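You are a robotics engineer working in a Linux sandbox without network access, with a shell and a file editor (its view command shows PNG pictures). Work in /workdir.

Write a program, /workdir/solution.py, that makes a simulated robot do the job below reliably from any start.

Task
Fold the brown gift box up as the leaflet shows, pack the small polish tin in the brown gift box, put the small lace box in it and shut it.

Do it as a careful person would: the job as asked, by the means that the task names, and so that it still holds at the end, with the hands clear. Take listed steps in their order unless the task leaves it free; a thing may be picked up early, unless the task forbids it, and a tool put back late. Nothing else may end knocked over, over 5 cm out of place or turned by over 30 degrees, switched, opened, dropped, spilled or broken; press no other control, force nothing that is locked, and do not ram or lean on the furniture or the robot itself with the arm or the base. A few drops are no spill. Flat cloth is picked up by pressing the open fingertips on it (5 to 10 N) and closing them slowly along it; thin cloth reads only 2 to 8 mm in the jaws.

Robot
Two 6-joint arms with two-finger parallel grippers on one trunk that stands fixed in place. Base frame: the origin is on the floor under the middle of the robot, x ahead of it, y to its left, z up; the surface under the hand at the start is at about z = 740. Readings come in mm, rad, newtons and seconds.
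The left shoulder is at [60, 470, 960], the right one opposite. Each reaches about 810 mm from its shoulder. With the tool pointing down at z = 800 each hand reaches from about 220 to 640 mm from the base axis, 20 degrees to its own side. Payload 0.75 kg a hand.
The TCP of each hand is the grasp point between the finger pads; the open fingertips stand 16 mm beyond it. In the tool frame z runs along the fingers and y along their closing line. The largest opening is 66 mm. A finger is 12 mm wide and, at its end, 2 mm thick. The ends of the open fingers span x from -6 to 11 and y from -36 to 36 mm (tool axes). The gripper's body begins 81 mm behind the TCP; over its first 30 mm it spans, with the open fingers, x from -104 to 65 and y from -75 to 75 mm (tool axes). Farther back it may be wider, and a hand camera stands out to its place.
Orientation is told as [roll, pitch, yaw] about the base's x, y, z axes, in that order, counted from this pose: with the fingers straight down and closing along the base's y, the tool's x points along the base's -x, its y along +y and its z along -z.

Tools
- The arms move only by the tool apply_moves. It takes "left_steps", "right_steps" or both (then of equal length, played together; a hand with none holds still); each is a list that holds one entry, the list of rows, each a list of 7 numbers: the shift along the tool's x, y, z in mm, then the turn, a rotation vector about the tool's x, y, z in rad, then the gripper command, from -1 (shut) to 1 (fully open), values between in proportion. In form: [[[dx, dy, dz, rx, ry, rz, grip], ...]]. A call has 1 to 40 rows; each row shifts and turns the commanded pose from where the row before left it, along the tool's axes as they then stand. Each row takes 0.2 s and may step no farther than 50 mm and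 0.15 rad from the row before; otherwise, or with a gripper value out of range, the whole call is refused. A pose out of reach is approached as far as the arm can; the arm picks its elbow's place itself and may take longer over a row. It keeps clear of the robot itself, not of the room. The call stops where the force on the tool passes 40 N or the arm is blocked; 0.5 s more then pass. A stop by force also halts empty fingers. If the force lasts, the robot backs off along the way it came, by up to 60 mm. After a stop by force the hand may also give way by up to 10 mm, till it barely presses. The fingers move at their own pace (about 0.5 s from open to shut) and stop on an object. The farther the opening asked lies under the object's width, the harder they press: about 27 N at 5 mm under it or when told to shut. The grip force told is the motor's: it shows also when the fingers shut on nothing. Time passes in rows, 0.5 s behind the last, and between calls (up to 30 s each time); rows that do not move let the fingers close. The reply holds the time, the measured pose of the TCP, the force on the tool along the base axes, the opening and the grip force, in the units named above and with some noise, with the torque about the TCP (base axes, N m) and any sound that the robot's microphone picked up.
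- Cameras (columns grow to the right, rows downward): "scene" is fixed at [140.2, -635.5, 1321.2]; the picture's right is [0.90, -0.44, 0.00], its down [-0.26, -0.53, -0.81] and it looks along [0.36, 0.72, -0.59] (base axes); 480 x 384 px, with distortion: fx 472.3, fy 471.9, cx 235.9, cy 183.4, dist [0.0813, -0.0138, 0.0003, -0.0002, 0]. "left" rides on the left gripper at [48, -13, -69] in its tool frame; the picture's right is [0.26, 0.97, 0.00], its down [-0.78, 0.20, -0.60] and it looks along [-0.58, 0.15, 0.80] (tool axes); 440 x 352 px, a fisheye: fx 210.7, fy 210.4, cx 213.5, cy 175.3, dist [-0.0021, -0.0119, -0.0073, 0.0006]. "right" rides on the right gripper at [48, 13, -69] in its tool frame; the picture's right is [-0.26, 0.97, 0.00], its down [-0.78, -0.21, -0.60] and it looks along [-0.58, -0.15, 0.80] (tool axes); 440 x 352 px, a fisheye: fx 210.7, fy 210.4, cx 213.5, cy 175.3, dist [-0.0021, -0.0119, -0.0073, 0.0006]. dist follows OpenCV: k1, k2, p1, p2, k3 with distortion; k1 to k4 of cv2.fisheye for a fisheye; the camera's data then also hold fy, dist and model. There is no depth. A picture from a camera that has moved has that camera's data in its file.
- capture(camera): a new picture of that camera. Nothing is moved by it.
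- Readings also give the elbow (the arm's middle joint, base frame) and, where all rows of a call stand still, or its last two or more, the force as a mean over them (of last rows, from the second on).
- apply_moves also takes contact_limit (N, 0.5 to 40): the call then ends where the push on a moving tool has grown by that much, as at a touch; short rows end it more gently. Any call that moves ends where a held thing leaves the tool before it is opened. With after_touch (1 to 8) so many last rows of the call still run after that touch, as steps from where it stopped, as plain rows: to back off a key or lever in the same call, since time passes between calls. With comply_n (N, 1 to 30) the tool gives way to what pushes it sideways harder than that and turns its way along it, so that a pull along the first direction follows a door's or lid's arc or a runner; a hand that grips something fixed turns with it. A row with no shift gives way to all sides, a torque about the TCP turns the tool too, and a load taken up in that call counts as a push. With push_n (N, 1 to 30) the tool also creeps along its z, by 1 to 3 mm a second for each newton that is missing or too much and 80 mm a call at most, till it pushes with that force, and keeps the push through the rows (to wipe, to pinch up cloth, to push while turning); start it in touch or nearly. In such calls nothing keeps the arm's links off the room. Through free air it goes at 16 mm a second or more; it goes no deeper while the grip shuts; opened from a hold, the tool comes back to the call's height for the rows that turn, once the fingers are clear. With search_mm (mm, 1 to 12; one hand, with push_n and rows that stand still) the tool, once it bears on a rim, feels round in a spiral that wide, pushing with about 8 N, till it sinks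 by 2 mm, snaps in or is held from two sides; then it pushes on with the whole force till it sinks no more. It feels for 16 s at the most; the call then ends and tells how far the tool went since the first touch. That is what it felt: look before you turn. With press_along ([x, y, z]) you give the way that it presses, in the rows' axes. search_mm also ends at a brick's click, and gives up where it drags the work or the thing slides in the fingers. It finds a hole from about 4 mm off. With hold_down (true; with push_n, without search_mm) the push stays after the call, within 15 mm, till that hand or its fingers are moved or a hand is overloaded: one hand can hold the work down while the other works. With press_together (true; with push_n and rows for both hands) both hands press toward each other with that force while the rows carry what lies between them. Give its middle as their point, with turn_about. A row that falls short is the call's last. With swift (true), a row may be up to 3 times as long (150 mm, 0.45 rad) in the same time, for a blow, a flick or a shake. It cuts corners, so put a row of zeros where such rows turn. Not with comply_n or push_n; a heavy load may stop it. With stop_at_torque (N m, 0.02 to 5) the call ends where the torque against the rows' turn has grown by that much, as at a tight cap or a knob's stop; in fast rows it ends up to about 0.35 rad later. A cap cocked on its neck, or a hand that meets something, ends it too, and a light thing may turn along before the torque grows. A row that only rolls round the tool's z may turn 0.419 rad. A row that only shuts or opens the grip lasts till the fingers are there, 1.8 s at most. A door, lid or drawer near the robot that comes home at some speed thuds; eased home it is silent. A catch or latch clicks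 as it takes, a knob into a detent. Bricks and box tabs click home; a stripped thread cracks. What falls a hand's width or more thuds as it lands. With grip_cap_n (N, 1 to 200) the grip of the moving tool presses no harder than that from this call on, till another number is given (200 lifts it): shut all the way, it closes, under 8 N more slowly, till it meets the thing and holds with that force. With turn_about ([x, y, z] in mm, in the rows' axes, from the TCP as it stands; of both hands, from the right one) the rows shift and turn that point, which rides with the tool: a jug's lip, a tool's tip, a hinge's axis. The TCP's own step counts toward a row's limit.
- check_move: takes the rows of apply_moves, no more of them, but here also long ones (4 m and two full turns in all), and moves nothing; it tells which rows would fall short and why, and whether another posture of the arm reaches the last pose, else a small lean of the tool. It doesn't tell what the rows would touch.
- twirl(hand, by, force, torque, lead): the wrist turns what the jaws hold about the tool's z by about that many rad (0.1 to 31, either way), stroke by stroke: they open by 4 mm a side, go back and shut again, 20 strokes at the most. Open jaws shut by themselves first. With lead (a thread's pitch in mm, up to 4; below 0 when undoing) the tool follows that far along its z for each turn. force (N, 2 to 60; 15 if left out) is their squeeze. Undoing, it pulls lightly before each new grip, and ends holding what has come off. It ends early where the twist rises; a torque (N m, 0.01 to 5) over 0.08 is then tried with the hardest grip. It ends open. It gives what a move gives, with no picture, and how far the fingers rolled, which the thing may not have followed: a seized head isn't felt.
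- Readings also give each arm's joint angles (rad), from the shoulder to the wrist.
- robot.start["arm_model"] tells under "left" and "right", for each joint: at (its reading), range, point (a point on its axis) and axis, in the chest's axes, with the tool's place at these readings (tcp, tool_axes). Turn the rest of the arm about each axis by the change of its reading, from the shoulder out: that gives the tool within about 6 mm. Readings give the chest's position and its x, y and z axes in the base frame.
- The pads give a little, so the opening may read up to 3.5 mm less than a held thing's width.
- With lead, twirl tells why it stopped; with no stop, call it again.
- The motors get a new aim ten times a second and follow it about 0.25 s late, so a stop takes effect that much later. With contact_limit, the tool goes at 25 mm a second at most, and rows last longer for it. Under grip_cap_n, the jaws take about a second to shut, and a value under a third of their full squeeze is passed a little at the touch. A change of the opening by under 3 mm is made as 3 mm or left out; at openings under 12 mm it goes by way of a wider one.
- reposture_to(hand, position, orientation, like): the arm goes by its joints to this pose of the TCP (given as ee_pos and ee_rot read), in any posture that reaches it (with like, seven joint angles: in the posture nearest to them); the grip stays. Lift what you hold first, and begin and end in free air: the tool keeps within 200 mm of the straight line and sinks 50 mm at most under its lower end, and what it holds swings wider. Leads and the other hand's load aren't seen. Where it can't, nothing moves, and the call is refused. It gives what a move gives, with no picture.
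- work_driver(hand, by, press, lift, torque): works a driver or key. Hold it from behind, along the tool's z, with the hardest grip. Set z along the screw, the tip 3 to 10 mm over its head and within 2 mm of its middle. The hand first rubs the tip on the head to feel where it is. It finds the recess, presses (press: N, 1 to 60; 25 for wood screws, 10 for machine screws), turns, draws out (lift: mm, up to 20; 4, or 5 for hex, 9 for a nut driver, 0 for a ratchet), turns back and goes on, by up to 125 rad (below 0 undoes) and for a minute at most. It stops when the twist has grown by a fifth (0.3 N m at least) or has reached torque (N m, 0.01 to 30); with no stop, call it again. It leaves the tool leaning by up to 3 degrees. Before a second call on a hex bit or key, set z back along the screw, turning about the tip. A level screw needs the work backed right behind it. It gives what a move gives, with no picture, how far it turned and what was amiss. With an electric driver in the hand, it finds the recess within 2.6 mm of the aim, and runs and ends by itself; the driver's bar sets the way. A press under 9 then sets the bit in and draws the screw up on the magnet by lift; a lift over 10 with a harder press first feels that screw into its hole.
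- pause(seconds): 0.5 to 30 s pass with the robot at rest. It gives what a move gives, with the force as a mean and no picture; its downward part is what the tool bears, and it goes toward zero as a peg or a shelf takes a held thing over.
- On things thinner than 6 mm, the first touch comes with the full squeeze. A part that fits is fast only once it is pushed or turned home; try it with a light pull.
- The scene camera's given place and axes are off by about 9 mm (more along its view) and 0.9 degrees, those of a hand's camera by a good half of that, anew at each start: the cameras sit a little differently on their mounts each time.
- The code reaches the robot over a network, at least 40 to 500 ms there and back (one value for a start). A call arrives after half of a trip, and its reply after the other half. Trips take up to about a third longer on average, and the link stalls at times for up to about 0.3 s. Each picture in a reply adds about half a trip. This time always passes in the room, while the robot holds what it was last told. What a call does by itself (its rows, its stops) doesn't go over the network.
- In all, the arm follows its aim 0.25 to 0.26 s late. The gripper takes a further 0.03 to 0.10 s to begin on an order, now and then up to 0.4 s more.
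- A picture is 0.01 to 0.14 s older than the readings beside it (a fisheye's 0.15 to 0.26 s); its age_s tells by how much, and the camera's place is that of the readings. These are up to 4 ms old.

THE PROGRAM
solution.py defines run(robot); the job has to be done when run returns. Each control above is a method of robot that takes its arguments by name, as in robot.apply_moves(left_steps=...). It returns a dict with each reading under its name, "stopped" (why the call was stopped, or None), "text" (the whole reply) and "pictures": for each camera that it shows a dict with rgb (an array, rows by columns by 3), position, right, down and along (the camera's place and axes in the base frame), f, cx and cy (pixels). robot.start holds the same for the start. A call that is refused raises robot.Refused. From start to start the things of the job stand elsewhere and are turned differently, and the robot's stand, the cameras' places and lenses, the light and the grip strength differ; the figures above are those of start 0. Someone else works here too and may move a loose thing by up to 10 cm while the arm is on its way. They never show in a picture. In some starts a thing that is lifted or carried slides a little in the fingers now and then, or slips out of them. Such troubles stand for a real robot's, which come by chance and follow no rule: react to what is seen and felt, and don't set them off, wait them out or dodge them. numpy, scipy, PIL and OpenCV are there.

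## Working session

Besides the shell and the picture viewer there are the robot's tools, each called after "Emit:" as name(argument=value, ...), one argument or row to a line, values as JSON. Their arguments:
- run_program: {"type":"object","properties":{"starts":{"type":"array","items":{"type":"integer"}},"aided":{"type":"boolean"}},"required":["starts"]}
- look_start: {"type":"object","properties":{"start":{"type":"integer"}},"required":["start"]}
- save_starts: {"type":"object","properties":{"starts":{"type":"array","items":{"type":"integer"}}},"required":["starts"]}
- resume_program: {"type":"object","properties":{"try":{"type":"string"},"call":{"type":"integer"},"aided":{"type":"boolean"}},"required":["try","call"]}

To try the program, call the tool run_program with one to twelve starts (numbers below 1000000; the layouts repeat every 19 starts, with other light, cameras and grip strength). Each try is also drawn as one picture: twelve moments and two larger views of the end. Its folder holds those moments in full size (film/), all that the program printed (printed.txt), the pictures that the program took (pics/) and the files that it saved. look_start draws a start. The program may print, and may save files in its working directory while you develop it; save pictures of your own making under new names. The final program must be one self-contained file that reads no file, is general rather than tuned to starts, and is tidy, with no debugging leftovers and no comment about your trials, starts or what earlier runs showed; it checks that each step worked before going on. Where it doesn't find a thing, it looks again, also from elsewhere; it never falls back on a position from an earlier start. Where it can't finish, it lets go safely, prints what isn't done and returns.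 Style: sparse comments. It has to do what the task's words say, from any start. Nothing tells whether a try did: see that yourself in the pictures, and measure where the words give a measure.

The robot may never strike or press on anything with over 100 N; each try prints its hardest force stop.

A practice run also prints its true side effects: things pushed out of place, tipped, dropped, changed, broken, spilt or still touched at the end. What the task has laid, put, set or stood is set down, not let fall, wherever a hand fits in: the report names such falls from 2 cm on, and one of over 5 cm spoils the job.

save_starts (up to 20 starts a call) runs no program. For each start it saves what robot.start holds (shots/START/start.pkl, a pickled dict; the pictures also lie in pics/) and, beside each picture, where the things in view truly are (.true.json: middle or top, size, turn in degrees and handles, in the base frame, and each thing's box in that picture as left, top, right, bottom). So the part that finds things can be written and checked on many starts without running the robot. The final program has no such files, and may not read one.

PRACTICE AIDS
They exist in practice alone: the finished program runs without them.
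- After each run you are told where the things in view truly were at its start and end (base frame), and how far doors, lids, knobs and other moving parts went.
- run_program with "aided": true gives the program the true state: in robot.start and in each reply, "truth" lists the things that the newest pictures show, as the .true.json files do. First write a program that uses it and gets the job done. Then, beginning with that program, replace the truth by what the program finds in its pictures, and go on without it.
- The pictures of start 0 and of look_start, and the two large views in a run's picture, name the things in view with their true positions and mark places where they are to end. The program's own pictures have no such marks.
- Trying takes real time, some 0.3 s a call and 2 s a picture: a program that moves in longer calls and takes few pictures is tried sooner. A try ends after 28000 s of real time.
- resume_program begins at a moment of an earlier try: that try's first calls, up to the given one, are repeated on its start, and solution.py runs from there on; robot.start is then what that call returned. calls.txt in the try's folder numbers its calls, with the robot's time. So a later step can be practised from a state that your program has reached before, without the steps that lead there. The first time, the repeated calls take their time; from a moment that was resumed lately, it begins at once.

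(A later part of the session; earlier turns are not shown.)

```bash
cd /workdir && cat src/f_pack.py src/g_job.py | head -c 29000
```

```text
# The width that the jaws take, their squeeze, and the distance of its place from the box's middle.
WARES = {'tin': (54, 12, -40), 'lace box': (42, 6, 36)}
GRIP_HEIGHT, CARRY_HEIGHT = 5, 70


def lifted(p):
    return p * [1, 1, 0] + (TABLE + CARRY_HEIGHT) * UP


class Packer(Folder):
    def packed(self, name):
        """Whether the thing lies on the box's floor, clear of where the lid's wings and flap go."""
        place, S = self.things[name]
        rim = SHAPES[name][0] @ S.T
        local = (place + np.r_[rim, -rim] - self.box.at([0, 8, 0])) @ self.box.axes()
        return (abs(local[:, :2]) < (77, 48)).all()

    def berths(self, name):
        """Places in the box for a thing: x, y and the tool's spin in the box's frame, and a liking."""
        x = WARES[name][2]
        taken = [self.box.axes()[:, 0] @ (self.things[k][0] - self.box.at([0, 0, 0])) for k in self.things if k != name and self.packed(k)]
        c = grid([-abs(x) * np.sign(taken[0])] if taken else (x, -x), [3], (0, 180))
        return np.c_[c, (c[:, 0] != x) * .3]

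    def lay_bys(self, name):
        """Free places on the table, well away from where the arms work together, in the same form."""
        c = grid(range(-400, 401, 10), range(-400, 521, 10), range(0, 180, 30))
        places = self.box.at(c * [1, 1, 0])
        reach = np.min([norm((places - arm.shoulder)[:, :2], axis=1) for arm in self.arm.values()], 0)
        away = norm(places - onto_table(self.rims, MIDDLE, 70), axis=1)
        c, places, reach, away = (a[(abs(reach - 440) < 250) & (away > 230) & (inside(self.rims, places) > 20)] for a in (c, places, reach, away))
        rim = np.einsum('nij,kj->nki', turn(2, rad(c[:, 2] + self.box['yaw'])), SHAPES[name][0][::2])
        rim = places[:, None] + np.concatenate([rim, -rim], 1)
        room = np.minimum(distance_to(self.box.blocks() + self.fixtures(name), rim), inside(self.rims, rim) + 8).min(1)
        liking = 6 * np.exp(-room / 15) + np.maximum(0, 450 - away) / 40 + np.maximum(0, reach - 450) / 60 + np.maximum(0, 260 - reach) / 20
        order = [i for i in np.argsort(liking) if room[i] > 8]
        best = np.array(order)[np.sort(np.unique(c[order] // (40, 40, 60), axis=0, return_index=True)[1])[:40]]
        return np.r_[np.c_[c[best], liking[best]], np.c_[c[best] + (0, 0, 180), liking[best]]]

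    def berth(self, x, y, spin, tilt):
        """The tips' place and the tool's axes for setting a thing down."""
        return self.grounded(self.box.at(np.stack([x, y, 0 * x], -1))) + GRIP_HEIGHT * UP, self.box.axes() @ aim(spin, tilt)

    def plan_carry(self, hand, name, berths):
        """The jaws come from above; in the box they close along its short side."""
        place, S = self.things[name]
        c = grid(range(0, 360, 20 if name == 'tin' else 180), range(-48, 49, 8), range(len(berths)))
        spin, tilt, (x, y, last, liking) = c[:, 0], c[:, 1], berths[c[:, 2].astype(int)].T
        start, grips = np.tile(place + GRIP_HEIGHT * UP, (len(c), 1)), S @ aim(spin, tilt)
        end, drops = self.berth(x, y, last, tilt)
        swing, t = wrap(rad(last + self.box['yaw'] - spin) - np.arctan2(S[1, 0], S[0, 0])), np.linspace(0, 1, 8)
        across = lifted(start[:, None] + (end - start)[:, None] * t[:, None])
        ways = np.concatenate([np.stack([hover(start, grips), start], 1), across, np.stack([end, hover(end, drops) + 10 * UP], 1)], 1)
        Rs = turn(2, swing[:, None] * np.r_[0, 0, t, 1, 1]) @ grips[:, None]
        widths = [WIDE] * 2 + [WARES[name][0] + 6] * 10
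        liking = liking + abs(tilt) / 4 + abs(swing) / 2
        i, cost = self.choose(hand, ways, Rs, widths, liking, self.box.blocks(['base']), without=name, jump=1)
        return dict(name=name, way=ways[i], Rs=Rs[i], berths=berths, berth=(x[i], y[i], last[i], tilt[i]), cost=cost)

    def spot(self, hand, name, near, reach):
        """Where one picture from close above shows the thing."""
        place, S, (score,) = find_thing([self.view(hand)], name, near, reach, self.box.blocks(['base']), self.rims)
        self.note('spot', name, place, round(score, 2))  # dev
        if score < (.45 if norm(place - near) < 12 else .6):
            self.things[name] = near, S
            raise Trouble(f'the {name} is not where it was')
        self.things[name] = self.grounded(place), S

    def holds(self, hand, name):
        return -5 < self.arm[hand].opening - WARES[name][0] < 3

    def set_down(self, hand, name, p):
        self.move({hand: to(p + 12 * UP)}, 6)
        self.move({hand: to(p - UP)}, 2, rest=2)
        self.note('set down', self.arm[hand].opening)  # dev
        self.grip(hand, WARES[name][0] + 8, 4, grip_cap_n=200)
        self.move({hand: [to(p + 50 * UP), to(hover(p, self.arm[hand].goal()[1]) + 10 * UP, None, WIDE)]}, 8, rest=2)

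    def put_back(self, hand, name, start, R):
        """After a carry that went wrong: the thing is set down where it came from, unless it is gone."""
        arm = self.arm[hand]
        for _ in range(3):
            self.pause(1)
            self.things[name] = self.grounded(arm.tip()[0]), self.things[name][1]
            if not self.holds(hand, name):
                return
            with contextlib.suppress(Trouble):
                self.move({hand: [to(lifted(arm.goal()[0])), to(lifted(start), R)]}, 8)
                self.set_down(hand, name, start)
                self.things[name] = self.grounded(start), self.things[name][1]
                return

    def carry(self, hand, plan):
        name, arm = plan['name'], self.arm[hand]
        for _ in range(4):
            place, R = self.things[name][0], plan['Rs'][0]
            self.make_way(hand, plan['way'], plan['Rs'], WIDE, self.box.blocks())
            self.travel(hand, plan['way'][0], R, WIDE, self.box.blocks(), rest=2)
            self.spot(hand, name, place, 119)
            plan = self.plan_carry(hand, name, plan['berths'])
            if norm(self.things[name][0] - place) < 15 and norm(to_vec(plan['Rs'][0].T @ R)) < .5:
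                break
        else:
            raise Trouble(f'the {name} does not stay put')
        start, R = plan['way'][1], plan['Rs'][1]
        self.make_way(hand, plan['way'], plan['Rs'], WIDE, self.box.blocks())
        self.move({hand: to(start + 28 * UP, R)}, 12, exact=True)
        self.move({hand: to(start)}, 4, rest=1)
        self.grip(hand, 0, 8, grip_cap_n=WARES[name][1])
        self.note('gripped', arm.opening)  # dev
        if not self.holds(hand, name):
            raise Trouble(f'the {name} is not in the jaws')
        try:
            self.move({hand: [to(*pose) for pose in zip(plan['way'][2:-2], plan['Rs'][2:-2])]}, 10, rest=2)
            self.glance(*HANDS)
            end, turned = self.berth(*plan['berth'])
            self.move({hand: to(lifted(end), turned)}, 10, exact=True)
            if not self.holds(hand, name):
                raise Trouble(f'the {name} has slipped')
            self.set_down(hand, name, end)
        except Trouble:
            self.put_back(hand, name, start, R)
            raise
        self.spot(hand, name, self.grounded(end), 35)


# Places (x, y, yaw) of the box where the two arms have most room for each stage.
FOR_SIDES, FOR_FRONT, FOR_FLAP, FOR_LID = (425, -20, 135), (420, 20, 197), (400, 90, 195), (415, 60, 145)
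LIFT_PLACES, PUSH_LENGTHS = (0, 25, -25, 45, -45), (25, 50, 75, 100, 130, 160, 200)
EASY = 2.3


def pose_of(box):
    return np.array([box['x'], box['y'], box['yaw']])


def moved(box, pose):
    return box.but(dict(zip(('x', 'y', 'yaw'), pose)))


def apart(a, b):
    """How far two poses of the box are from each other; a degree counts as 2.5 mm."""
    d = np.subtract(a, b)
    return np.hypot(norm(d[..., :2], axis=-1), 2.5 * deg(wrap(rad(d[..., 2]))))


class Job(Packer):
    def __init__(self, robot):
        super().__init__(robot)
        self.place, self.random = None, np.random.default_rng(0)

    def room_for(self, box):
        """How far the box, standing there, keeps from other things, and how safely its weight is on the table."""
        Rs, ts = stacked(box)
        points = np.einsum('nij,nj->ni', Rs[OWNER[::3]], SPOT[::3]) + ts[OWNER[::3]]
        support = inside(self.rims, box.at([(0, 0, 0), (0, LID_CREASE, 0)])) - (56, 6)
        return np.r_[distance_to(self.fixtures(), points).min(), support]

    def route_to(self, pose):
        """Of many bowed ways to slide the box to a pose, the straightest that touches nothing."""
        here, least = pose_of(self.box), np.minimum(10, self.room_for(self.box) - 2)
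        span = np.r_[(pose - here)[:2], deg(wrap(rad(pose[2] - here[2])))]
        t = np.linspace(0, 1, max(9, int(apart(pose, here) / 25)))[:, None]
        bows = np.r_[[(0, 0, 0)], self.random.normal(size=(150, 3)) * (50, 50, 15)]
        for bow in bows[np.argsort(apart(bows, 0))]:
            route = [moved(self.box, p) for p in here + t * span + 4 * t * (1 - t) * bow]
            if all((self.room_for(box) >= least).all() for box in route[1:]):
                return route
        raise Blocked('no clear way for the box')

    def plan_leg(self, pose):
        """The longest part of the way to a pose that one grip can do."""
        route = self.route_to(pose)
        for count in range(len(route), 3, -2):
            with contextlib.suppress(Blocked):
                hand, plan = self.cheapest(self.plan_shift, [route[:count]])
                return hand, plan, {**plan['bends'], **dict(zip(('x', 'y', 'yaw'), pose_of(route[count - 1])))}
        raise Blocked('nowhere to grip the box')

    def plan_at(self, box, planner, options):
        here, self.box = self.box, box
        try:
            return self.cheapest(planner, *options)
        finally:
            self.box = here

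    def best_place(self, place, planner, options, inertia):
        """Weighs the ease of a step against the way there: first about the usual place, then all over the table.

        Gives the pose, and the first leg toward it unless the box had best stay."""
        here = pose_of(self.box)

        def offers(poses):
            poses = onto_table(self.rims, poses, 72)
            return list(zip((np.minimum(apart(poses, place), 150) + apart(poses, here) / 8) / 30, map(tuple, poses)))

        queue = offers(np.r_[place + grid(range(-20, 81, 10), range(-90, 61, 15), range(-24, 25, 6)),
                             self.random.uniform((280, -300, 0), (620, 300, 360), (2500, 3))])
        queue.append(((min(apart(here, place), 150) - inertia) / 30, None))
        best, least, tried = None, np.inf, np.empty((0, 3))
        while queue:
            queue.sort(key=lambda offer: -offer[0])
            price, pose = queue.pop()
            if price + EASY >= least:
                break
            with contextlib.suppress(Blocked):
                box = moved(self.box, pose or here)
                if pose:
                    far = max(norm(box.at([0, 0, 0]) - arm.shoulder) for arm in self.arm.values()) > 860
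                    if far or (apart(tried, pose) < 18).any() or self.room_for(box).min() < 14:
                        continue
                    tried = np.r_[tried, [pose]]
                total = price + max(self.plan_at(box, planner, options)[1]['cost'], EASY)
                if total < least:
                    best, least = (pose, pose and self.plan_leg(np.array(pose))), total
                if total < least + 1:
                    queue += offers(pose_of(box) + grid((-20, 0, 20), (-20, 0, 20), (-8, 0, 8)))
        self.note('search', len(tried), best and best[0] and np.round(best[0]), round(least, 1))  # dev
        if best is None:
            raise Blocked('there is no place on the table where the arms could do it')
        return best

    def bring(self, place, planner, options, anew):
        """Slides the box to where a step can be done well, and plans the step there."""
        for _ in range(5):
            place, leg = self.best_place(place, planner, options, 25 if anew else 45)
            if not leg:
                break
            self.note('shift', leg[0], np.round([leg[2][k] for k in ('x', 'y', 'yaw')]), round(leg[1]['cost'], 1))  # dev
            self.act(self.shift, *leg)
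            anew = False
        return self.cheapest(planner, *options)

    def ease_of_start(self, box):
        """What it costs to raise the lid of the flat blank there and take hold of it."""
        with contextlib.suppress(Blocked):
            raised = box.but({'lid': 16})
            return self.plan_at(box, self.plan_lift, [LIFT_PLACES])[1]['cost'] + self.plan_at(raised, self.plan_shift, [[[raised]]])[1]['cost']
        return 30 + apart(pose_of(box), FOR_SIDES) / 20

    def plan_nudge(self, hand, azimuth, distance, more):
        """A push, priced by how good a start it leads to, with so many more pushes after it."""
        plan = self.plan_push(hand, azimuth, distance)
        there = self.box.but(plan['after'])
        if (self.room_for(there) < np.minimum(self.room_for(self.box), 14) - 2).any():
            raise Blocked('no room for the blank')
        ease = self.ease_of_start(there)
        if more and ease > 5:
            with contextlib.suppress(Blocked):
                ease = min(ease, self.plan_at(there, self.plan_nudge, [PUSHED_EDGES, PUSH_LENGTHS, [more - 1]])[1]['cost'])
        return {**plan, 'cost': ease + .5 + plan['cost'] / 3 + distance / 200}

    def nudge(self):
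        """Pushes the flat blank to where the hands can get at its lid."""
        for _ in range(4):
            ease = self.ease_of_start(self.box)
            self.note('ease', round(ease, 1))  # dev
            if ease < 6:
                return
            with contextlib.suppress(Blocked):
                hand, plan = self.cheapest(self.plan_nudge, PUSHED_EDGES, PUSH_LENGTHS, [1])
                if plan['cost'] < ease:
                    self.note('push', hand, np.round(list(plan['after'].values())), round(plan['cost'], 1))  # dev
                    self.act(self.push, hand, plan, plan['after'])
                    continue
            return

    def act(self, action, hand, plan, after):
        """Does an action and looks at the outcome; after holds what it ought to change."""
        before, smooth = self.box, True
        try:
            action(hand, plan)
        except Trouble as why:
            print(f'{action.__name__}: {why}')
            self.note('TROUBLE', str(why)[:110])  # dev
            self.retreat(hand, plan.get('wedged'))
            smooth = False
        self.box = self.box.but({**{k: before[k] for k in ('z', 'rock', *CREASES)}, **after})
        self.home(hand, OTHER[hand])
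        others = [before] * bool(after) + [before.but(plan['sprung'])] if 'sprung' in plan else [before] * bool(after)
        self.look({k: (-70 if 'ear' in k else 0, 130) for k in after if k in CREASES}, others)
        return smooth

    def step(self, done, planner, action, after, place=None, options=(), attempts=4):
        """Plans and acts till the pictures show that it is done."""
        for attempt in range(attempts):
            if done(self.box):
                return
            if place:
                hand, plan = self.bring(place, planner, options, attempt > 0 or place != self.place)
                self.place = place
            else:
                hand, plan = self.cheapest(planner, *options)
            self.note('do', action.__name__, hand, round(plan['cost'], 1))  # dev
            self.act(action, hand, plan, after)
        if not done(self.box):
            raise Trouble('it did not take')

    def start_lid(self):
        if self.box['lid'] < 12:
            self.nudge()
        self.step(lambda box: box['lid'] > 12, self.plan_lift, self.lift_lid, {'lid': 16}, None, [LIFT_PLACES])

    def fold(self, name, place, top, dwell, least, after):
        self.step(lambda box: box[name] > least, lambda hand: self.plan_crease(hand, name, top, dwell), self.crease, after, place)

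    def side(self, which):
        self.fold(which + ' side', FOR_SIDES, 165, 28, 84, {which + ' side': 91, which + ' front ear': -25, which + ' back ear': -25})

    def ear(self, name, place):
        side = PANELS[name][0]
        self.step(lambda box: box[name] > 78, self.plan_ear, self.fold_ear, {name: 90, side: self.box[side]}, place, [[name]])

    def front(self):
        self.fold('front wall', FOR_FRONT, 92, 2, 33, {'front wall': 44, 'wall top': 8, 'inner wall': 3})

    def double_wall(self):
        self.step(lambda box: box['front wall'] > 80 and box['wall top'] + box['inner wall'] > 165,
                  self.plan_roll, self.roll, ROLLED, FOR_FRONT, [(40, -40)])

    def wing(self, which, place):
        self.fold(which + ' lid wing', place, 160, 14, 80, {which + ' lid wing': 98})

    def flap(self):
        self.fold('lid flap', FOR_FLAP, 130, 0, 45, {'lid flap': 56})

    def back(self):
        self.step(lambda box: box['back wall'] > 27, self.plan_back, self.raise_back, {'back wall': 37, 'lid': 12}, FOR_LID, [(1, -1)])

    def pack(self, name):
        def plan_all(_, names):
            return dict(cost=max(self.cheapest(self.plan_carry, [k], [self.berths(k)])[1]['cost'] for k in names))

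        loose = [k for k in WARES if not self.packed(k)]
        for names in [loose, [name]] * (name in loose):
            with contextlib.suppress(Blocked):
                self.bring(pose_of(self.box), plan_all, [[names]], False)
                break
        if name in loose:
            self.transfer(name, self.berths, self.packed)

    def close(self):
        def slope(box):
            return box['back wall'] + box['lid']

        self.things.clear()
        after = {'back wall': 88, 'lid': 92, 'lid flap': 86}
        for _ in range(2):
            self.step(lambda box: slope(box) > 150, self.plan_shut, self.shut, after, FOR_LID)
            self.step(lambda box: not 150 < slope(box) < 176, self.plan_latch, self.latch, after)
            if slope(self.box) > 150:
                return
        raise Trouble('the lid does not stay shut')

    def transfer(self, name, berths, there):
        """Carries a thing to one of its berths; one that got away is looked for and taken again."""
        for _ in range(6):
            try:
                hand, plan = self.cheapest(self.plan_carry, [name], [berths(name)])
            except Blocked:
                if there(name):
                    return
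                raise
            self.note(name, hand, round(plan['cost'], 1), np.round(plan['berth']))  # dev
            if self.act(self.carry, hand, plan, {}) and there(name):
                return
            self.locate(name, self.things[name][0])
            if there(name):
                return
        raise Trouble(f'the {name} cannot be brought to its place')

    def clear_space(self):
        """Puts aside a thing that lies where the arms work together, or at the very end of their reach."""
        for name in WARES:
            place = self.things[name][0]
            reach = min(norm((place - arm.shoulder)[:2]) for arm in self.arm.values())
            if norm(place - onto_table(self.rims, MIDDLE, 70)) < 200 or reach > 620:
                with contextlib.suppress(Blocked):
                    self.transfer(name, self.lay_bys, lambda name: norm(self.things[name][0] - place) > 110)

    def steps(self):
        return [('finding the things', self.get_bearings),
                ('making room', self.clear_space),
                ('raising the lid', self.start_lid),
                ('folding up the left side', self.side, 'left'),
                ('folding up the right side', self.side, 'right'),
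                ('making more room', self.clear_space),
                ('folding in the right front ear', self.ear, 'right front ear', FOR_SIDES),
                ('folding in the left back ear', self.ear, 'left back ear', FOR_SIDES),
                ('folding in the left front ear', self.ear, 'left front ear', FOR_FRONT),
                ('folding in the right back ear', self.ear, 'right back ear', FOR_FRONT),
                ('folding up the front wall', self.front),
                ('rolling the inner wall over', self.double_wall),
                ('folding the right lid wing', self.wing, 'right', FOR_FLAP),
                ('folding the lid flap', self.flap),
                ('folding the left lid wing', self.wing, 'left', FOR_LID),
                ('raising the back wall', self.back),
                ('packing the tin', self.pack, 'tin'),
                ('packing the lace box', self.pack, 'lace box'),
                ('shutting the box', self.close)]

    def insist(self, what, step, *details):
        """A step that fails is begun once more, after the hands have drawn back and looked again."""
        self.mark(what)  # dev
        try:
            step(*details)
        except (Trouble, self.robot.Refused) as why:
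            print(f'{what}: {why}; once more')
            self.note('INSIST', str(why)[:110])  # dev
            self.retreat('left')
            if step != self.get_bearings:
                self.home(*HANDS)
                self.look()
            step(*details)


def run(robot):
    job = Job(robot)
    steps = job.steps()
    try:
        while steps:
            job.insist(*steps[0])
            del steps[0]
        print('The box is folded, packed and shut.')
    except Exception as why:
        print(f'Stopped: {why}. Not done:', ', '.join(step[0] for step in steps))
            job.retreat('left')
```

```bash
cd /workdir && cat src/a_geom.py src/c_move.py
```

```text
"""Folds the gift box, packs the tin and the lace box, and shuts it. Lengths in mm, forces in N."""
import contextlib
import itertools
import re

import cv2
import numpy as np
from scipy.spatial.transform import Rotation

rad, deg, norm = np.radians, np.degrees, np.linalg.norm
HANDS = ('left', 'right')
OTHER = {'left': 'right', 'right': 'left'}
UP = np.array([0., 0, 1])
DOWN = np.diag([-1., 1, -1])
TABLE = 740.


class Trouble(Exception):
    """A step can't be done as things stand."""


class Blocked(Trouble):
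    """No pose or way was found; nothing has moved."""


def turn(axis, angle):
    angle = np.asarray(angle, float)
    i, j = (axis + 1) % 3, (axis + 2) % 3
    R = np.zeros(angle.shape + (3, 3))
    R[..., axis, axis] = 1
    R[..., i, i] = R[..., j, j] = np.cos(angle)
    R[..., j, i] = np.sin(angle)
    R[..., i, j] = -np.sin(angle)
    return R


def from_vec(v):
    return cv2.Rodrigues(np.array(v, float))[0]


def to_vec(R):
    return Rotation.from_matrix(R).as_rotvec()


def unit(v):
    return np.asarray(v, float) / norm(v)


def wrap(a):
    return (a + np.pi) % (2 * np.pi) - np.pi


def grid(*axes):
    return np.array(list(itertools.product(*axes)), float)


def aim(azimuth, tilt, lean=0., spin=0.):
    """Tool axes for fingers tilted toward an azimuth and leaning across it, in degrees."""
    return turn(2, rad(azimuth)) @ turn(1, -rad(tilt)) @ turn(0, rad(lean)) @ DOWN @ turn(2, rad(spin))


def block(low, high, R=np.eye(3), origin=(0, 0, 0)):
    low, high = np.array(low, float), np.array(high, float)
    return R, R @ (low + high) / 2 + origin, (high - low) / 2


def distance_to(blocks, points):
    d = np.full(points.shape[:-1], 999.)
    for R, middle, half in blocks:
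        e = np.abs((points - middle) @ R) - half
        d = np.minimum(d, norm(np.maximum(e, 0), axis=-1) + np.minimum(e.max(-1), 0))
    return d


# The blank as it lies flat: front wall toward -y, lid toward +y.
CARD = 2.8
LID_CREASE = 114.4


def mirrored(half):
    return half + [(-x, y) for x, y in half[::-1]]


def make_panels():
    """name: (parent, a point of the crease, outward azimuth, outline)"""
    panels = {
        'base': (None, (0, 0), 90, mirrored([(86.6, -66.6), (86.6, 66.6)])),
        'front wall': ('base', (0, -66.6), -90, mirrored([(86.6, -66.6), (86.6, -114.7)])),
        'wall top': ('front wall', (0, -114.7), -90, mirrored([(83, -114.7), (83, -121.3)])),
        'inner wall': ('wall top', (0, -121.3), -90, mirrored([(82.5, -121.3), (80, -167)])),
        'back wall': ('base', (0, 66.6), 90, mirrored([(86.6, 66.6), (86.6, LID_CREASE)])),
        'lid': ('back wall', (0, LID_CREASE), 90, mirrored([(82.1, LID_CREASE), (82.1, 237.3)])),
        'lid flap': ('lid', (0, 237.3), 90, mirrored([(77, 237.3), (66, 277)]))}
    for name, s in (('right', 1), ('left', -1)):
        def flip(points):
            return [(s * x, y) for x, y in points]
        side = name + ' side'
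        panels[side] = ('base', (s * 86.6, 0), 90 - 90 * s, flip([(86.6, -63), (134.3, -63), (134.3, 63), (86.6, 63)]))
        panels[name + ' front ear'] = (side, (s * 111, -63), -90, flip(
            [(89.5, -63), (89.5, -123), (123, -123), (132.5, -105), (132.5, -63)]))
        panels[name + ' back ear'] = (side, (s * 111, 63), 90, flip(
            [(89.5, 63), (89.5, 118), (122, 118), (132.5, 99.5), (132.5, 63)]))
        panels[name + ' lid wing'] = ('lid', (s * 82.1, 189), 90 - 90 * s, flip(
            [(82.1, 119), (88, 121), (100, 129), (111, 142), (121.5, 164), (121.5, 215), (82.1, 229.5)]))
    return {k: (parent, np.array([*at, 0.]), turn(2, rad(out - 90)), np.c_[np.array(line, float), np.zeros(len(line))])
            for k, (parent, at, out, line) in panels.items()}


PANELS = make_panels()
CREASES = [k for k in PANELS if k != 'base']


def length_of(name):
    _, at, axes, line = PANELS[name]
    return ((line - at) @ axes[:, 1]).max()


class Box:
    """Place on the table, rock about the lid's crease, and the creases' angles in degrees."""

    def __init__(self, x, y, yaw):
        self.v = dict(x=x, y=y, yaw=yaw, z=0., rock=0., roll=0., **{k: 0. for k in CREASES})

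    def __getitem__(self, key):
        return self.v[key]

    def but(self, changes):
        box = Box(0, 0, 0)
        box.v = {**self.v, **changes}
        return box

    def axes(self):
        return turn(2, rad(self['yaw']))

    def at(self, point):
        """A point given in the frame of the blank lying flat, z from the table."""
        return np.asarray(point, float) @ self.axes().T + [self['x'], self['y'], TABLE]

    def frames(self):
        R = self.axes() @ turn(0, -rad(self['rock'])) @ turn(1, rad(self['roll']))
        frames = {'base': (R, self.at([0, LID_CREASE, CARD / 2 + self['z']]) - R[:, 1] * LID_CREASE)}
        for name in CREASES:
            parent, at, axes, _ = PANELS[name]
            Rp, tp = frames[parent]
            R = Rp @ axes @ turn(0, rad(self[name])) @ axes.T
            frames[name] = R, tp + Rp @ at - R @ at
        return frames

    def on(self, name, point):
        R, t = self.frames()[name]
        return np.asarray(point, float) @ R.T + t

    def blocks(self, without=()):
        return [block(PANELS[k][3].min(0) - UP * CARD / 2, PANELS[k][3].max(0) + UP * CARD / 2, R, t)
                for k, (R, t) in self.frames().items() if k not in without]


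SIZES = {'tin': np.array([26, 26, 9.5]), 'lace box': np.array([37.5, 21, 9])}


def to(p=None, R=None, width=None, force=None):
    """A waypoint of the fingertips' middle; what is left out stays as it is."""
    return p, R, width, force


def hover(p, R):
    return p + 50 * UP - 50 * R[..., 2]


def clearance(centres, blocks, balls=None, slack=SLACK):
    low = [middle[2] + abs(R[2]) @ half < TABLE + 9 for R, middle, half in blocks]
    d = np.minimum(distance_to(itertools.compress(blocks, low), centres), centres[..., 2] - TABLE) + slack
    d = np.minimum(d, distance_to([b for b, flat in zip(blocks, low) if not flat], centres))
    if balls is not None:
        points = balls.reshape(-1, 3).astype(np.float32)
        radii = np.resize(RADII, len(points)).astype(np.float32)
        flat = centres.reshape(-1, 3).astype(np.float32)
        near = [np.sqrt(np.maximum((c * c).sum(1)[:, None] - 2 * c @ points.T + (points * points).sum(1), 0)) - radii
                for c in np.array_split(flat, 1 + len(flat) // 4000)]
        d = np.minimum(d, np.concatenate([n.min(1) for n in near]).reshape(d.shape) - 4)
    return (d - RADII).min(-1)


class Mover:
    def __init__(self, robot):
        self.robot = robot
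        self.arm = {h: Arm(robot.start, h) for h in HANDS}
        self.leaflet, self.clutter, self.things, self.rims = [], [], {}, []
        self.margin, self.clicks = 55, 0

    def fixtures(self, without=None):
        things = [(S, place + SIZES[k] * UP, SIZES[k]) for k, (place, S) in self.things.items() if k != without]
        return [PLATFORM, *self.leaflet, *self.clutter, *things]

    def heard(self, reply):
        for arm in self.arm.values():
            arm.read(reply)
        self.clicks += reply['text'].count('click')
        return reply

    def send(self, ways, persist=0, **options):
        """Plays each hand's list of joint angles, opening and push.

        A finger that parts from the card may be taken for a loss: persist tells how often to go on then."""
        for first in range(0, max(map(len, ways.values())), 40):
            steps = {h + '_steps': [[self.arm[h].row(*d) for d in way[first:first + 40]]] for h, way in ways.items()}
            reply = self.heard(self.robot.apply_moves(**steps, **options))
            if reply['stopped'] or 'out of reach' in reply['text']:
                for h in HANDS if reply['stopped'] else ways:
                    self.arm[h].settle()
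                row = re.search(r'row (\d+).*held thing', reply['stopped'] or '')
                if not (row and persist):
                    raise Trouble(reply['stopped'] or 'the arm fell short')
                self.note('persist', row[1])  # dev
                rest = {h: way[first + int(row[1]) - 1:] for h, way in ways.items()}
                for h, way in rest.items():
                    self.arm[h].wanted, _, self.arm[h].force = way[0]
                return self.send(rest, persist - 1, **options)

    def grip(self, hand, width, rows=3, **options):
        self.move({hand: to(width=width)}, 40, rest=rows - 1, **options)

    def move(self, paths, step=20., rest=0, exact=False, **options):
        """Straight lines through each hand's waypoints; step is the length of a row."""
        paths = {h: w if isinstance(w, list) else [w] for h, w in paths.items()}
        now = {h: (*self.arm[h].goal(), self.arm[h].width, self.arm[h].force) for h in paths}
        dense = {h: [] for h in paths}
        for i in range(max(map(len, paths.values()))):
            then = {h: [a if b is None else np.array(b, float) for a, b in zip(now[h], w[min(i, len(w) - 1)])]
                    for h, w in paths.items()}
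            n = int(np.ceil(max(max(norm(then[h][0] - now[h][0]) / step, norm(then[h][3] - now[h][3]) / 4, 1e-3,
                                    norm(to_vec(now[h][1].T @ then[h][1])) / min(.1, step / 100),
                                    abs(then[h][2] - now[h][2]) / (2 * step)) for h in paths)))
            for h in paths:
                (p0, R0, w0, f0), (p1, R1, w1, f1) = now[h], then[h]
                spin = to_vec(R0.T @ R1)
                for t in np.arange(1, n + 1) / n:
                    q, spare = self.arm[h].solve(p0 + (p1 - p0) * t, R0 @ from_vec(spin * t))[:2]
                    if spare < -8:
                        raise Trouble(f'out of the {h} arm\'s reach')
                    dense[h].append((q - self.arm[h].offset, w0 + (w1 - w0) * t, f0 + (f1 - f0) * t))
            now = then
        self.send({h: way + way[-1:] * rest for h, way in dense.items()}, **options)
        if exact:
            self.trim(paths)

    def trim(self, hands):
        """In free air: takes out what the tips are off."""
        for _ in range(2):
            rows = {}
            for h in hands:
                arm = self.arm[h]
                if norm(arm.tip()[0] - arm.goal()[0]) > 1.2:
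                    q, arm.wanted = arm.wanted, arm.learn()
                    rows[h] = [(q, arm.width, arm.force)]
            if rows:
                self.send(rows)

    def pause(self, seconds):
        self.heard(self.robot.pause(seconds=seconds))

    def balls_of(self, hand):
        arm = self.arm[hand]
        return arm.balls(*arm.goal(), arm.width)

    def choose(self, hand, ways, Rs, width, liking, blocks, balls=None, without=None, jump=2.7, span=0):
        """Of the ways (each with its tool axes), the one with most reach and room to spare.

        A folded arm is too stiff to press gently: span is the least distance of the wrist from the shoulder."""
        arm = self.arm[hand]
        Rs = Rs[:, None] if Rs.ndim == 3 else Rs
        width = np.broadcast_to(width, ways.shape[:2])
        q, spare, _, wrist = arm.solve(ways, Rs)
        if span:
            spare = np.where(ways[..., 2] < TABLE + 20, np.minimum(spare, norm(wrist - arm.shoulder, axis=-1) - span), spare)
        spare = np.where((abs(np.diff(q, axis=1)) < jump).all((1, 2)), spare.min(1), -1)
        cost = liking + 3 * np.exp(-np.maximum(spare, 0) / 12)
        order = [i for i in np.argsort(cost) if spare[i] > 0 and cost[i] < np.inf]
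        best, least = None, np.inf
        for first in range(0, len(order), 100):
            some = np.array(order[first:first + 100])
            if cost[some[0]] >= least:
                break
            room = clearance(arm.balls(ways[some], Rs[some], width[some]), blocks + self.fixtures(without), balls).min(1)
            total = np.where(room > 0, cost[some] + 4 * np.exp(-np.maximum(room, 0) / 7), np.inf)
            if total.min() < least:
                best, least = some[total.argmin()], total.min()
        if best is None:
            raise Blocked(f'no clear pose for the {hand} hand')
        return best, least

    def travel(self, hand, p, R, width, blocks, rest=0, ask=True):
        """By the joints from one pose in free air to another, over the top if need be."""
        arm = self.arm[hand]
        ends = [arm.goal(), (p, R)]
        other, best = self.balls_of(OTHER[hand]), None
        for lift, back in ((0, 0), (40, 0), (80, 20), (40, 80), (140, 50), (100, 150), (200, 150), (40, 220)):
            between = [(a + lift * UP + back * unit((arm.shoulder - a) * [1, 1, 0]), A) for a, A in ends]
            solved = [arm.solve(*pose) for pose in [ends[0], *between, ends[1]]]
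            if min(s[1] for s in solved[1:]) < -8:
                continue
            way = [solved[0][0]]
            for (a, *_), (b, *_) in zip(solved, solved[1:]):
                n = int(np.ceil(max(abs(b - a)[:3].max() / .06, abs(b - a)[3:].sum() / .13)))
                way += [a + (b - a) * (i + 1) / n for i in range(n)]
            poses = [np.array(x) for x in zip(*map(arm.pose, way))]
            room = clearance(arm.balls(*poses, max(width, arm.width)), blocks + self.fixtures(), other, 0)
            want = np.minimum(self.margin, np.minimum(room[0] + 4 * np.arange(len(way)), room[-1] + 4 * np.arange(len(way))[::-1]))
            risk = (want - room).max()
            if room.min() > min(-6, room[0] - 2) and (best is None or risk < best[0] - 3):
                best = risk, way
                if risk < 1:
                    break
        if best is None:
            if not (ask and self.arm[OTHER[hand]].goal()[0][2] > TABLE + 135 and self.stand_by(OTHER[hand], blocks)):
                raise Blocked(f'no clear way for the {hand} hand')
            return self.travel(hand, p, R, width, blocks, rest, False)
        self.send({hand: [(q - arm.offset, width, np.zeros(3)) for q in best[1][1:] + best[1][-1:] * max(rest, len(best[1]) < 2)]})

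    def stand_by(self, hand, blocks):
        """A hand that is idle high above the table goes over to its own side."""
        arm = self.arm[hand]
        if arm.goal()[0][2] > TABLE + 115:
            self.travel(hand, arm.shoulder * [1, .8, 1] + [290, 0, 60], aim(0, 10), arm.width, blocks, ask=False)
            return True

    def make_way(self, hand, places, axes, width, blocks):
        """The idle hand stands by if this one's poses would come near it."""
        swept = self.arm[hand].balls(np.array(places), np.array(axes), width)
        if clearance(swept, [], self.balls_of(OTHER[hand]), 99).min() < 20:
            self.stand_by(OTHER[hand], blocks)

    def rise(self, *hands):
        paths = {}
        for hand in hands:
            p, R = self.arm[hand].goal()
            paths[hand] = [to(force=np.zeros(3)), to(p + 50 * UP), to(hover(p, R))]
        self.move(paths, 12)

    def retreat(self, first, wedged=None):
        """After a move that went wrong: lets go and draws the hands out, upward unless wedged under a panel."""
        for hand in (first, OTHER[first]):
            arm = self.arm[hand]
            for _ in range(3):
                with contextlib.suppress(Trouble):
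                    if arm.opening > 1.5:
                        self.grip(hand, min(WIDE, arm.opening + 12), 4, grip_cap_n=200)
                    p, R = arm.goal()
                    back = -50 * R[:, 2] * (hand == wedged)
                    way = p + np.array([back, back + max(0, TABLE + 130 - p[2]) * UP])
                    if arm.solve(way, R)[1].min() > -5:
                        self.move({hand: [to(w, force=np.zeros(3)) for w in way]}, 8)
                    else:
                        self.send({hand: [(arm.wanted - [0, .02 * k, 0, 0, 0, 0], arm.width, np.zeros(3)) for k in range(12)]})
                    break
        for hand in HANDS:
            self.anchor(hand)

    def anchor(self, hand):
        """Ties the command to a known pose again; the hand is in free air."""
        arm = self.arm[hand]
        arm.wanted = arm.q.copy()
        p, R = arm.sent = arm.pose(arm.q - arm.trailing(arm.q))
        angles = Rotation.from_matrix(R @ DOWN).as_euler('xyz')
        with contextlib.suppress(self.robot.Refused):
            self.heard(self.robot.reposture_to(hand=hand, position=list(map(float, p - R @ TIP)), orientation=list(map(float, angles))))
```

```bash
cd /workdir && for s in 73 92; do echo == $s; awk '/shutting the box/{f=1} f' runs/067_start$s/log.txt | cut -c1-260 | head -60; done
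```

```text
== 73
== shutting the box call 630 t=0 cpu=1298
630 search 7 [462.   3. 153.] 5.3 Le[-1 -3  2] Re[-5  0  0] | 
630 shift left [462.   3. 153.] 0.1 Le[-1 -3  2] Re[-5  0  0] | 
639 fit 2 () 0.78 3060 774.0 | #123 d(-8 -1 -0.1) wt:94/89 | x=467 y=6 yaw=153
639 do shut right 1.5 Le[ 0 -4  0] Re[-2  4  0] | 
647 half Le[ 1 -2 -6] Re[ 5  3 -3] | y=10 bw=91 lid=58 lfe=90
654 tucked Le[ 1  3 -3] Re[ 7 -3  0] | y=13 lid=56 lf=137 ls=91
655 down Le[ 3  5 -4] Re[ 6  0 -1] | bw=88 lid=66
656 down Le[ 3  6 -5] Re[6 0 0] | lid=70
657 down Le[ 4  6 -6] Re[ 6 -3  3] | bw=91 lf=134
658 out Re[ 6  0 -1] | bw=86 lid=82 lf=93
660 front Le[-8 10 20] Re[ 6  0 -2] | 
661 bear Le[-7 10 19] Re[ 6  0 -2] | 
662 bear Le[-7 11 18] Re[ 6  0 -2] | 
663 bear Le[-5 11 18] Re[ 7  1 -3] | 
664 bear Le[-4 10 17] Re[ 6  1 -3] | llw=109
670 fit 2 () 0.89 1811 595.0 | #125 d(-7 -1 0.2) wt:94/89 lf:70/90 rlw:106/100 | y=17 lid=89 lf=90 rlw=100 llw=103
676 fit 4 () 0.87 3148 1079.0 | #127 d(-5 1 0.2) wt:94/89 lf:70/90 rs:95/90 rlw:106/100 | 
676 do latch right 1.2 Le[0 1 4] Re[3 3 0] | 
684 fit 2 () 0.93 1585 591.0 | #129 d(-5 2 0.2) fw:94/89 wt:94/89 bw:82/87 lid:92/88 lf:73/90 rs:96/90 rlw:106/100 | lfe=92
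684 do latch right 1.3 Le[-1  1  8] Re[ 6  5 -1] | 
692 fit 2 () 0.92 1646 586.0 | #131 d(-4 2 -0.2) fw:94/89 wt:94/89 bw:82/87 lid:95/90 rs:96/90 rlw:106/100 | 
== end call 692 t=0 cpu=1342
693 end Le[-1  0  8] Re[7 5 0] | 
== 92
== shutting the box call 667 t=0 cpu=1834
667 search 8 [460.   0. 153.] 5.4 Re[ 2  2 -4] | 
667 shift left [460.   0. 153.] 0.0 Re[ 2  2 -4] | 
676 fit 2 () 0.75 3136 807.0 | #125 d(-7 -0 -0.3) wt:94/89 iw:99/90 llw:107/103 | x=463 y=1 yaw=152
676 do shut right 1.7 Re[ 2  2 -4] | 
684 half Re[-2  3 -7] | y=4 bw=90 lid=63 rlw=104 lfe=90
691 tucked Le[-3 -3  5] Re[-1  2 -7] | y=0 bw=85 lid=73 lf=66 rlw=101
692 down Re[ -1   4 -10] | x=460 y=-2 lid=80 lf=62
693 down Le[0 2 4] Re[-1  4 -7] | lid=82
694 down Le[-1  6  8] | rlw=104
695 out Le[-1  0  6] | rfe=92
697 front Le[-6  6 18] | rfe=90
698 bear Le[-5  7 16] Re[-1  1 -3] | rlw=109
699 bear Le[-5  6 15] Re[-1  2 -4] | lf=56 rlw=111
700 bear Le[-4  5 13] Re[-1  2 -5] | lf=51 rlw=115
701 bear Le[-1  3  3] Re[ -1   4 -10] | lid=89 lf=1 rlw=131
707 fit 2 () 0.80 2408 574.0 | #127 d(-8 -1 -0.1) wt:93/89 iw:98/90 lf:31/21 llw:106/100 | bw=52 lid=52 lf=21 rlw=101 lfe=93
713 fit 4 () 0.75 5111 980.0 | #129 d(-8 -1 -0.1) wt:93/89 iw:98/90 lf:30/21 llw:106/100 | 
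713 do shut right 1.5 | 
721 half Re[ 1  5 -7] | bw=84 lid=71 lfe=90
727 tucked Le[0 4 5] Re[ 3  2 -7] | y=-4 lid=77 lf=26
728 down Le[1 8 4] Re[  2   6 -12] | x=458 y=-8 lid=82
729 down Le[ 2 10  2] Re[  2   6 -11] | bw=88 lid=85
730 down Le[ 2 10  3] Re[ 2  5 -8] | 
731 out Le[0 0 4] Re[ 1  6 -9] | lf=18 lfe=93
733 front Le[-1  2  5] Re[ 1  7 -9] | lf=10 lfe=90
734 bear Le[-2  2  3] Re[ 1  7 -9] | lf=2
735 bear Re[  1   7 -10] | lf=-28
741 fit 2 () 0.79 2023 560.0 | #131 d(-8 -1 -0.3) wt:93/89 iw:97/90 lf:-7/-3 rlw:105/101 llw:105/99 | x=455 y=-5 bw=52 lid=55 lf=-3 lfe=93
747 fit 4 () 0.74 4443 980.0 | #133 d(-8 -0 -0.4) wt:93/89 iw:97/90 rfe:93/90 rlw:106/101 llw:105/99 | 
747 do shut right 1.4 Re[ 5  4 -5] | 
755 half Le[-3 -3 -1] Re[ 1  3 -5] | x=457 y=-1 bw=84 lid=69 lfe=90
760 tucked Le[-1  3  5] Re[ 3  0 -5] | y=-6 lid=77 lf=0
761 down Le[0 7 4] Re[ 3  4 -9] | y=-9 lid=82 rs=92
762 down Le[1 9 2] Re[  3   4 -10] | lid=86 rs=89
763 down Le[ 1 10  2] Re[ 3  3 -7] | bw=89
764 out Re[ 3  5 -9] | lid=91
766 front Le[-2  2  4] Re[  3   6 -10] | 
767 bear Re[  3   6 -10] | lf=-24
773 fit 2 () 0.76 2137 573.0 | #135 d(-8 0 -0.3) iw:96/90 lf:-7/-3 rfe:94/90 rlw:106/100 llw:105/99 | x=451 y=-7 bw=52 lid=56 lf=-3 ls=88 lfe=94
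779 fit 4 () 0.73 4550 959.0 | #137 d(-8 0 -0.3) iw:96/90 rfe:94/90 rlw:106/100 llw:105/99 | 
779 do shut right 1.3 Re[ 5  6 -8] | 
787 half Le[-4 -3 -2] | x=454 y=-3 bw=85 lid=65 rbe=93 ls=92 lfe=90 lbe=102 llw=103
794 tucked Le[2 9 3] Re[ 3  1 -4] | y=-9 lid=77 lf=0 rbe=89 lbe=89
795 down Le[ 3 12  4] Re[ 4  4 -8] | lid=82
796 down Le[ 2 15 10] Re[ 3  4 -7] | 
797 down Le[ 0 17 14] Re[ 3  2 -2] | llw=106
798 out Re[ 3  2 -2] | llw=108
800 front Le[-6  7 17] Re[ 3  3 -3] | llw=111
801 bear Le[-5  9 16] Re[ 3  3 -3] | 
802 bear Le[-4  8 14] Re[ 3  4 -4] | llw=115
803 bear Le[0 4 2] Re[ 3  5 -8] | lid=88 lf=-14 llw=136
809 fit 2 () 0.82 2044 581.0 | #139 d(-7 1 -0.4) iw:96/90 rfe:94/90 rlw:106/100 | bw=52 lid=56 lf=-4 lfe=94 llw=103
815 fit 4 () 0.75 4458 1012.0 | #141 d(-8 0 -0.3) wt:94/90 iw:96/90 rs:93/90 rfe:93/90 rlw:107/100 | 
815 INSIST it did not take Re[ 5  8 -9] | 
825 fit 2 () 0.77 2013 587.0 | #143 d(-8 -0 -0.2) wt:93/90 iw:96/90 rfe:93/90 rlw:107/100 | 
825 do shut right 1.4 Re[  1  12 -14] | 
833 half Re[ 5  2 -2] | y=-3 bw=84 lid=67 rbe=93 lfe=90
840 tucked Le[-2  2  5] Re[ 7  0 -3] | y=-6 lid=77 lf=1 rbe=89
841 down Le[0 6 4] Re[ 7  4 -8] | x=452 y=-9 lid=83
```

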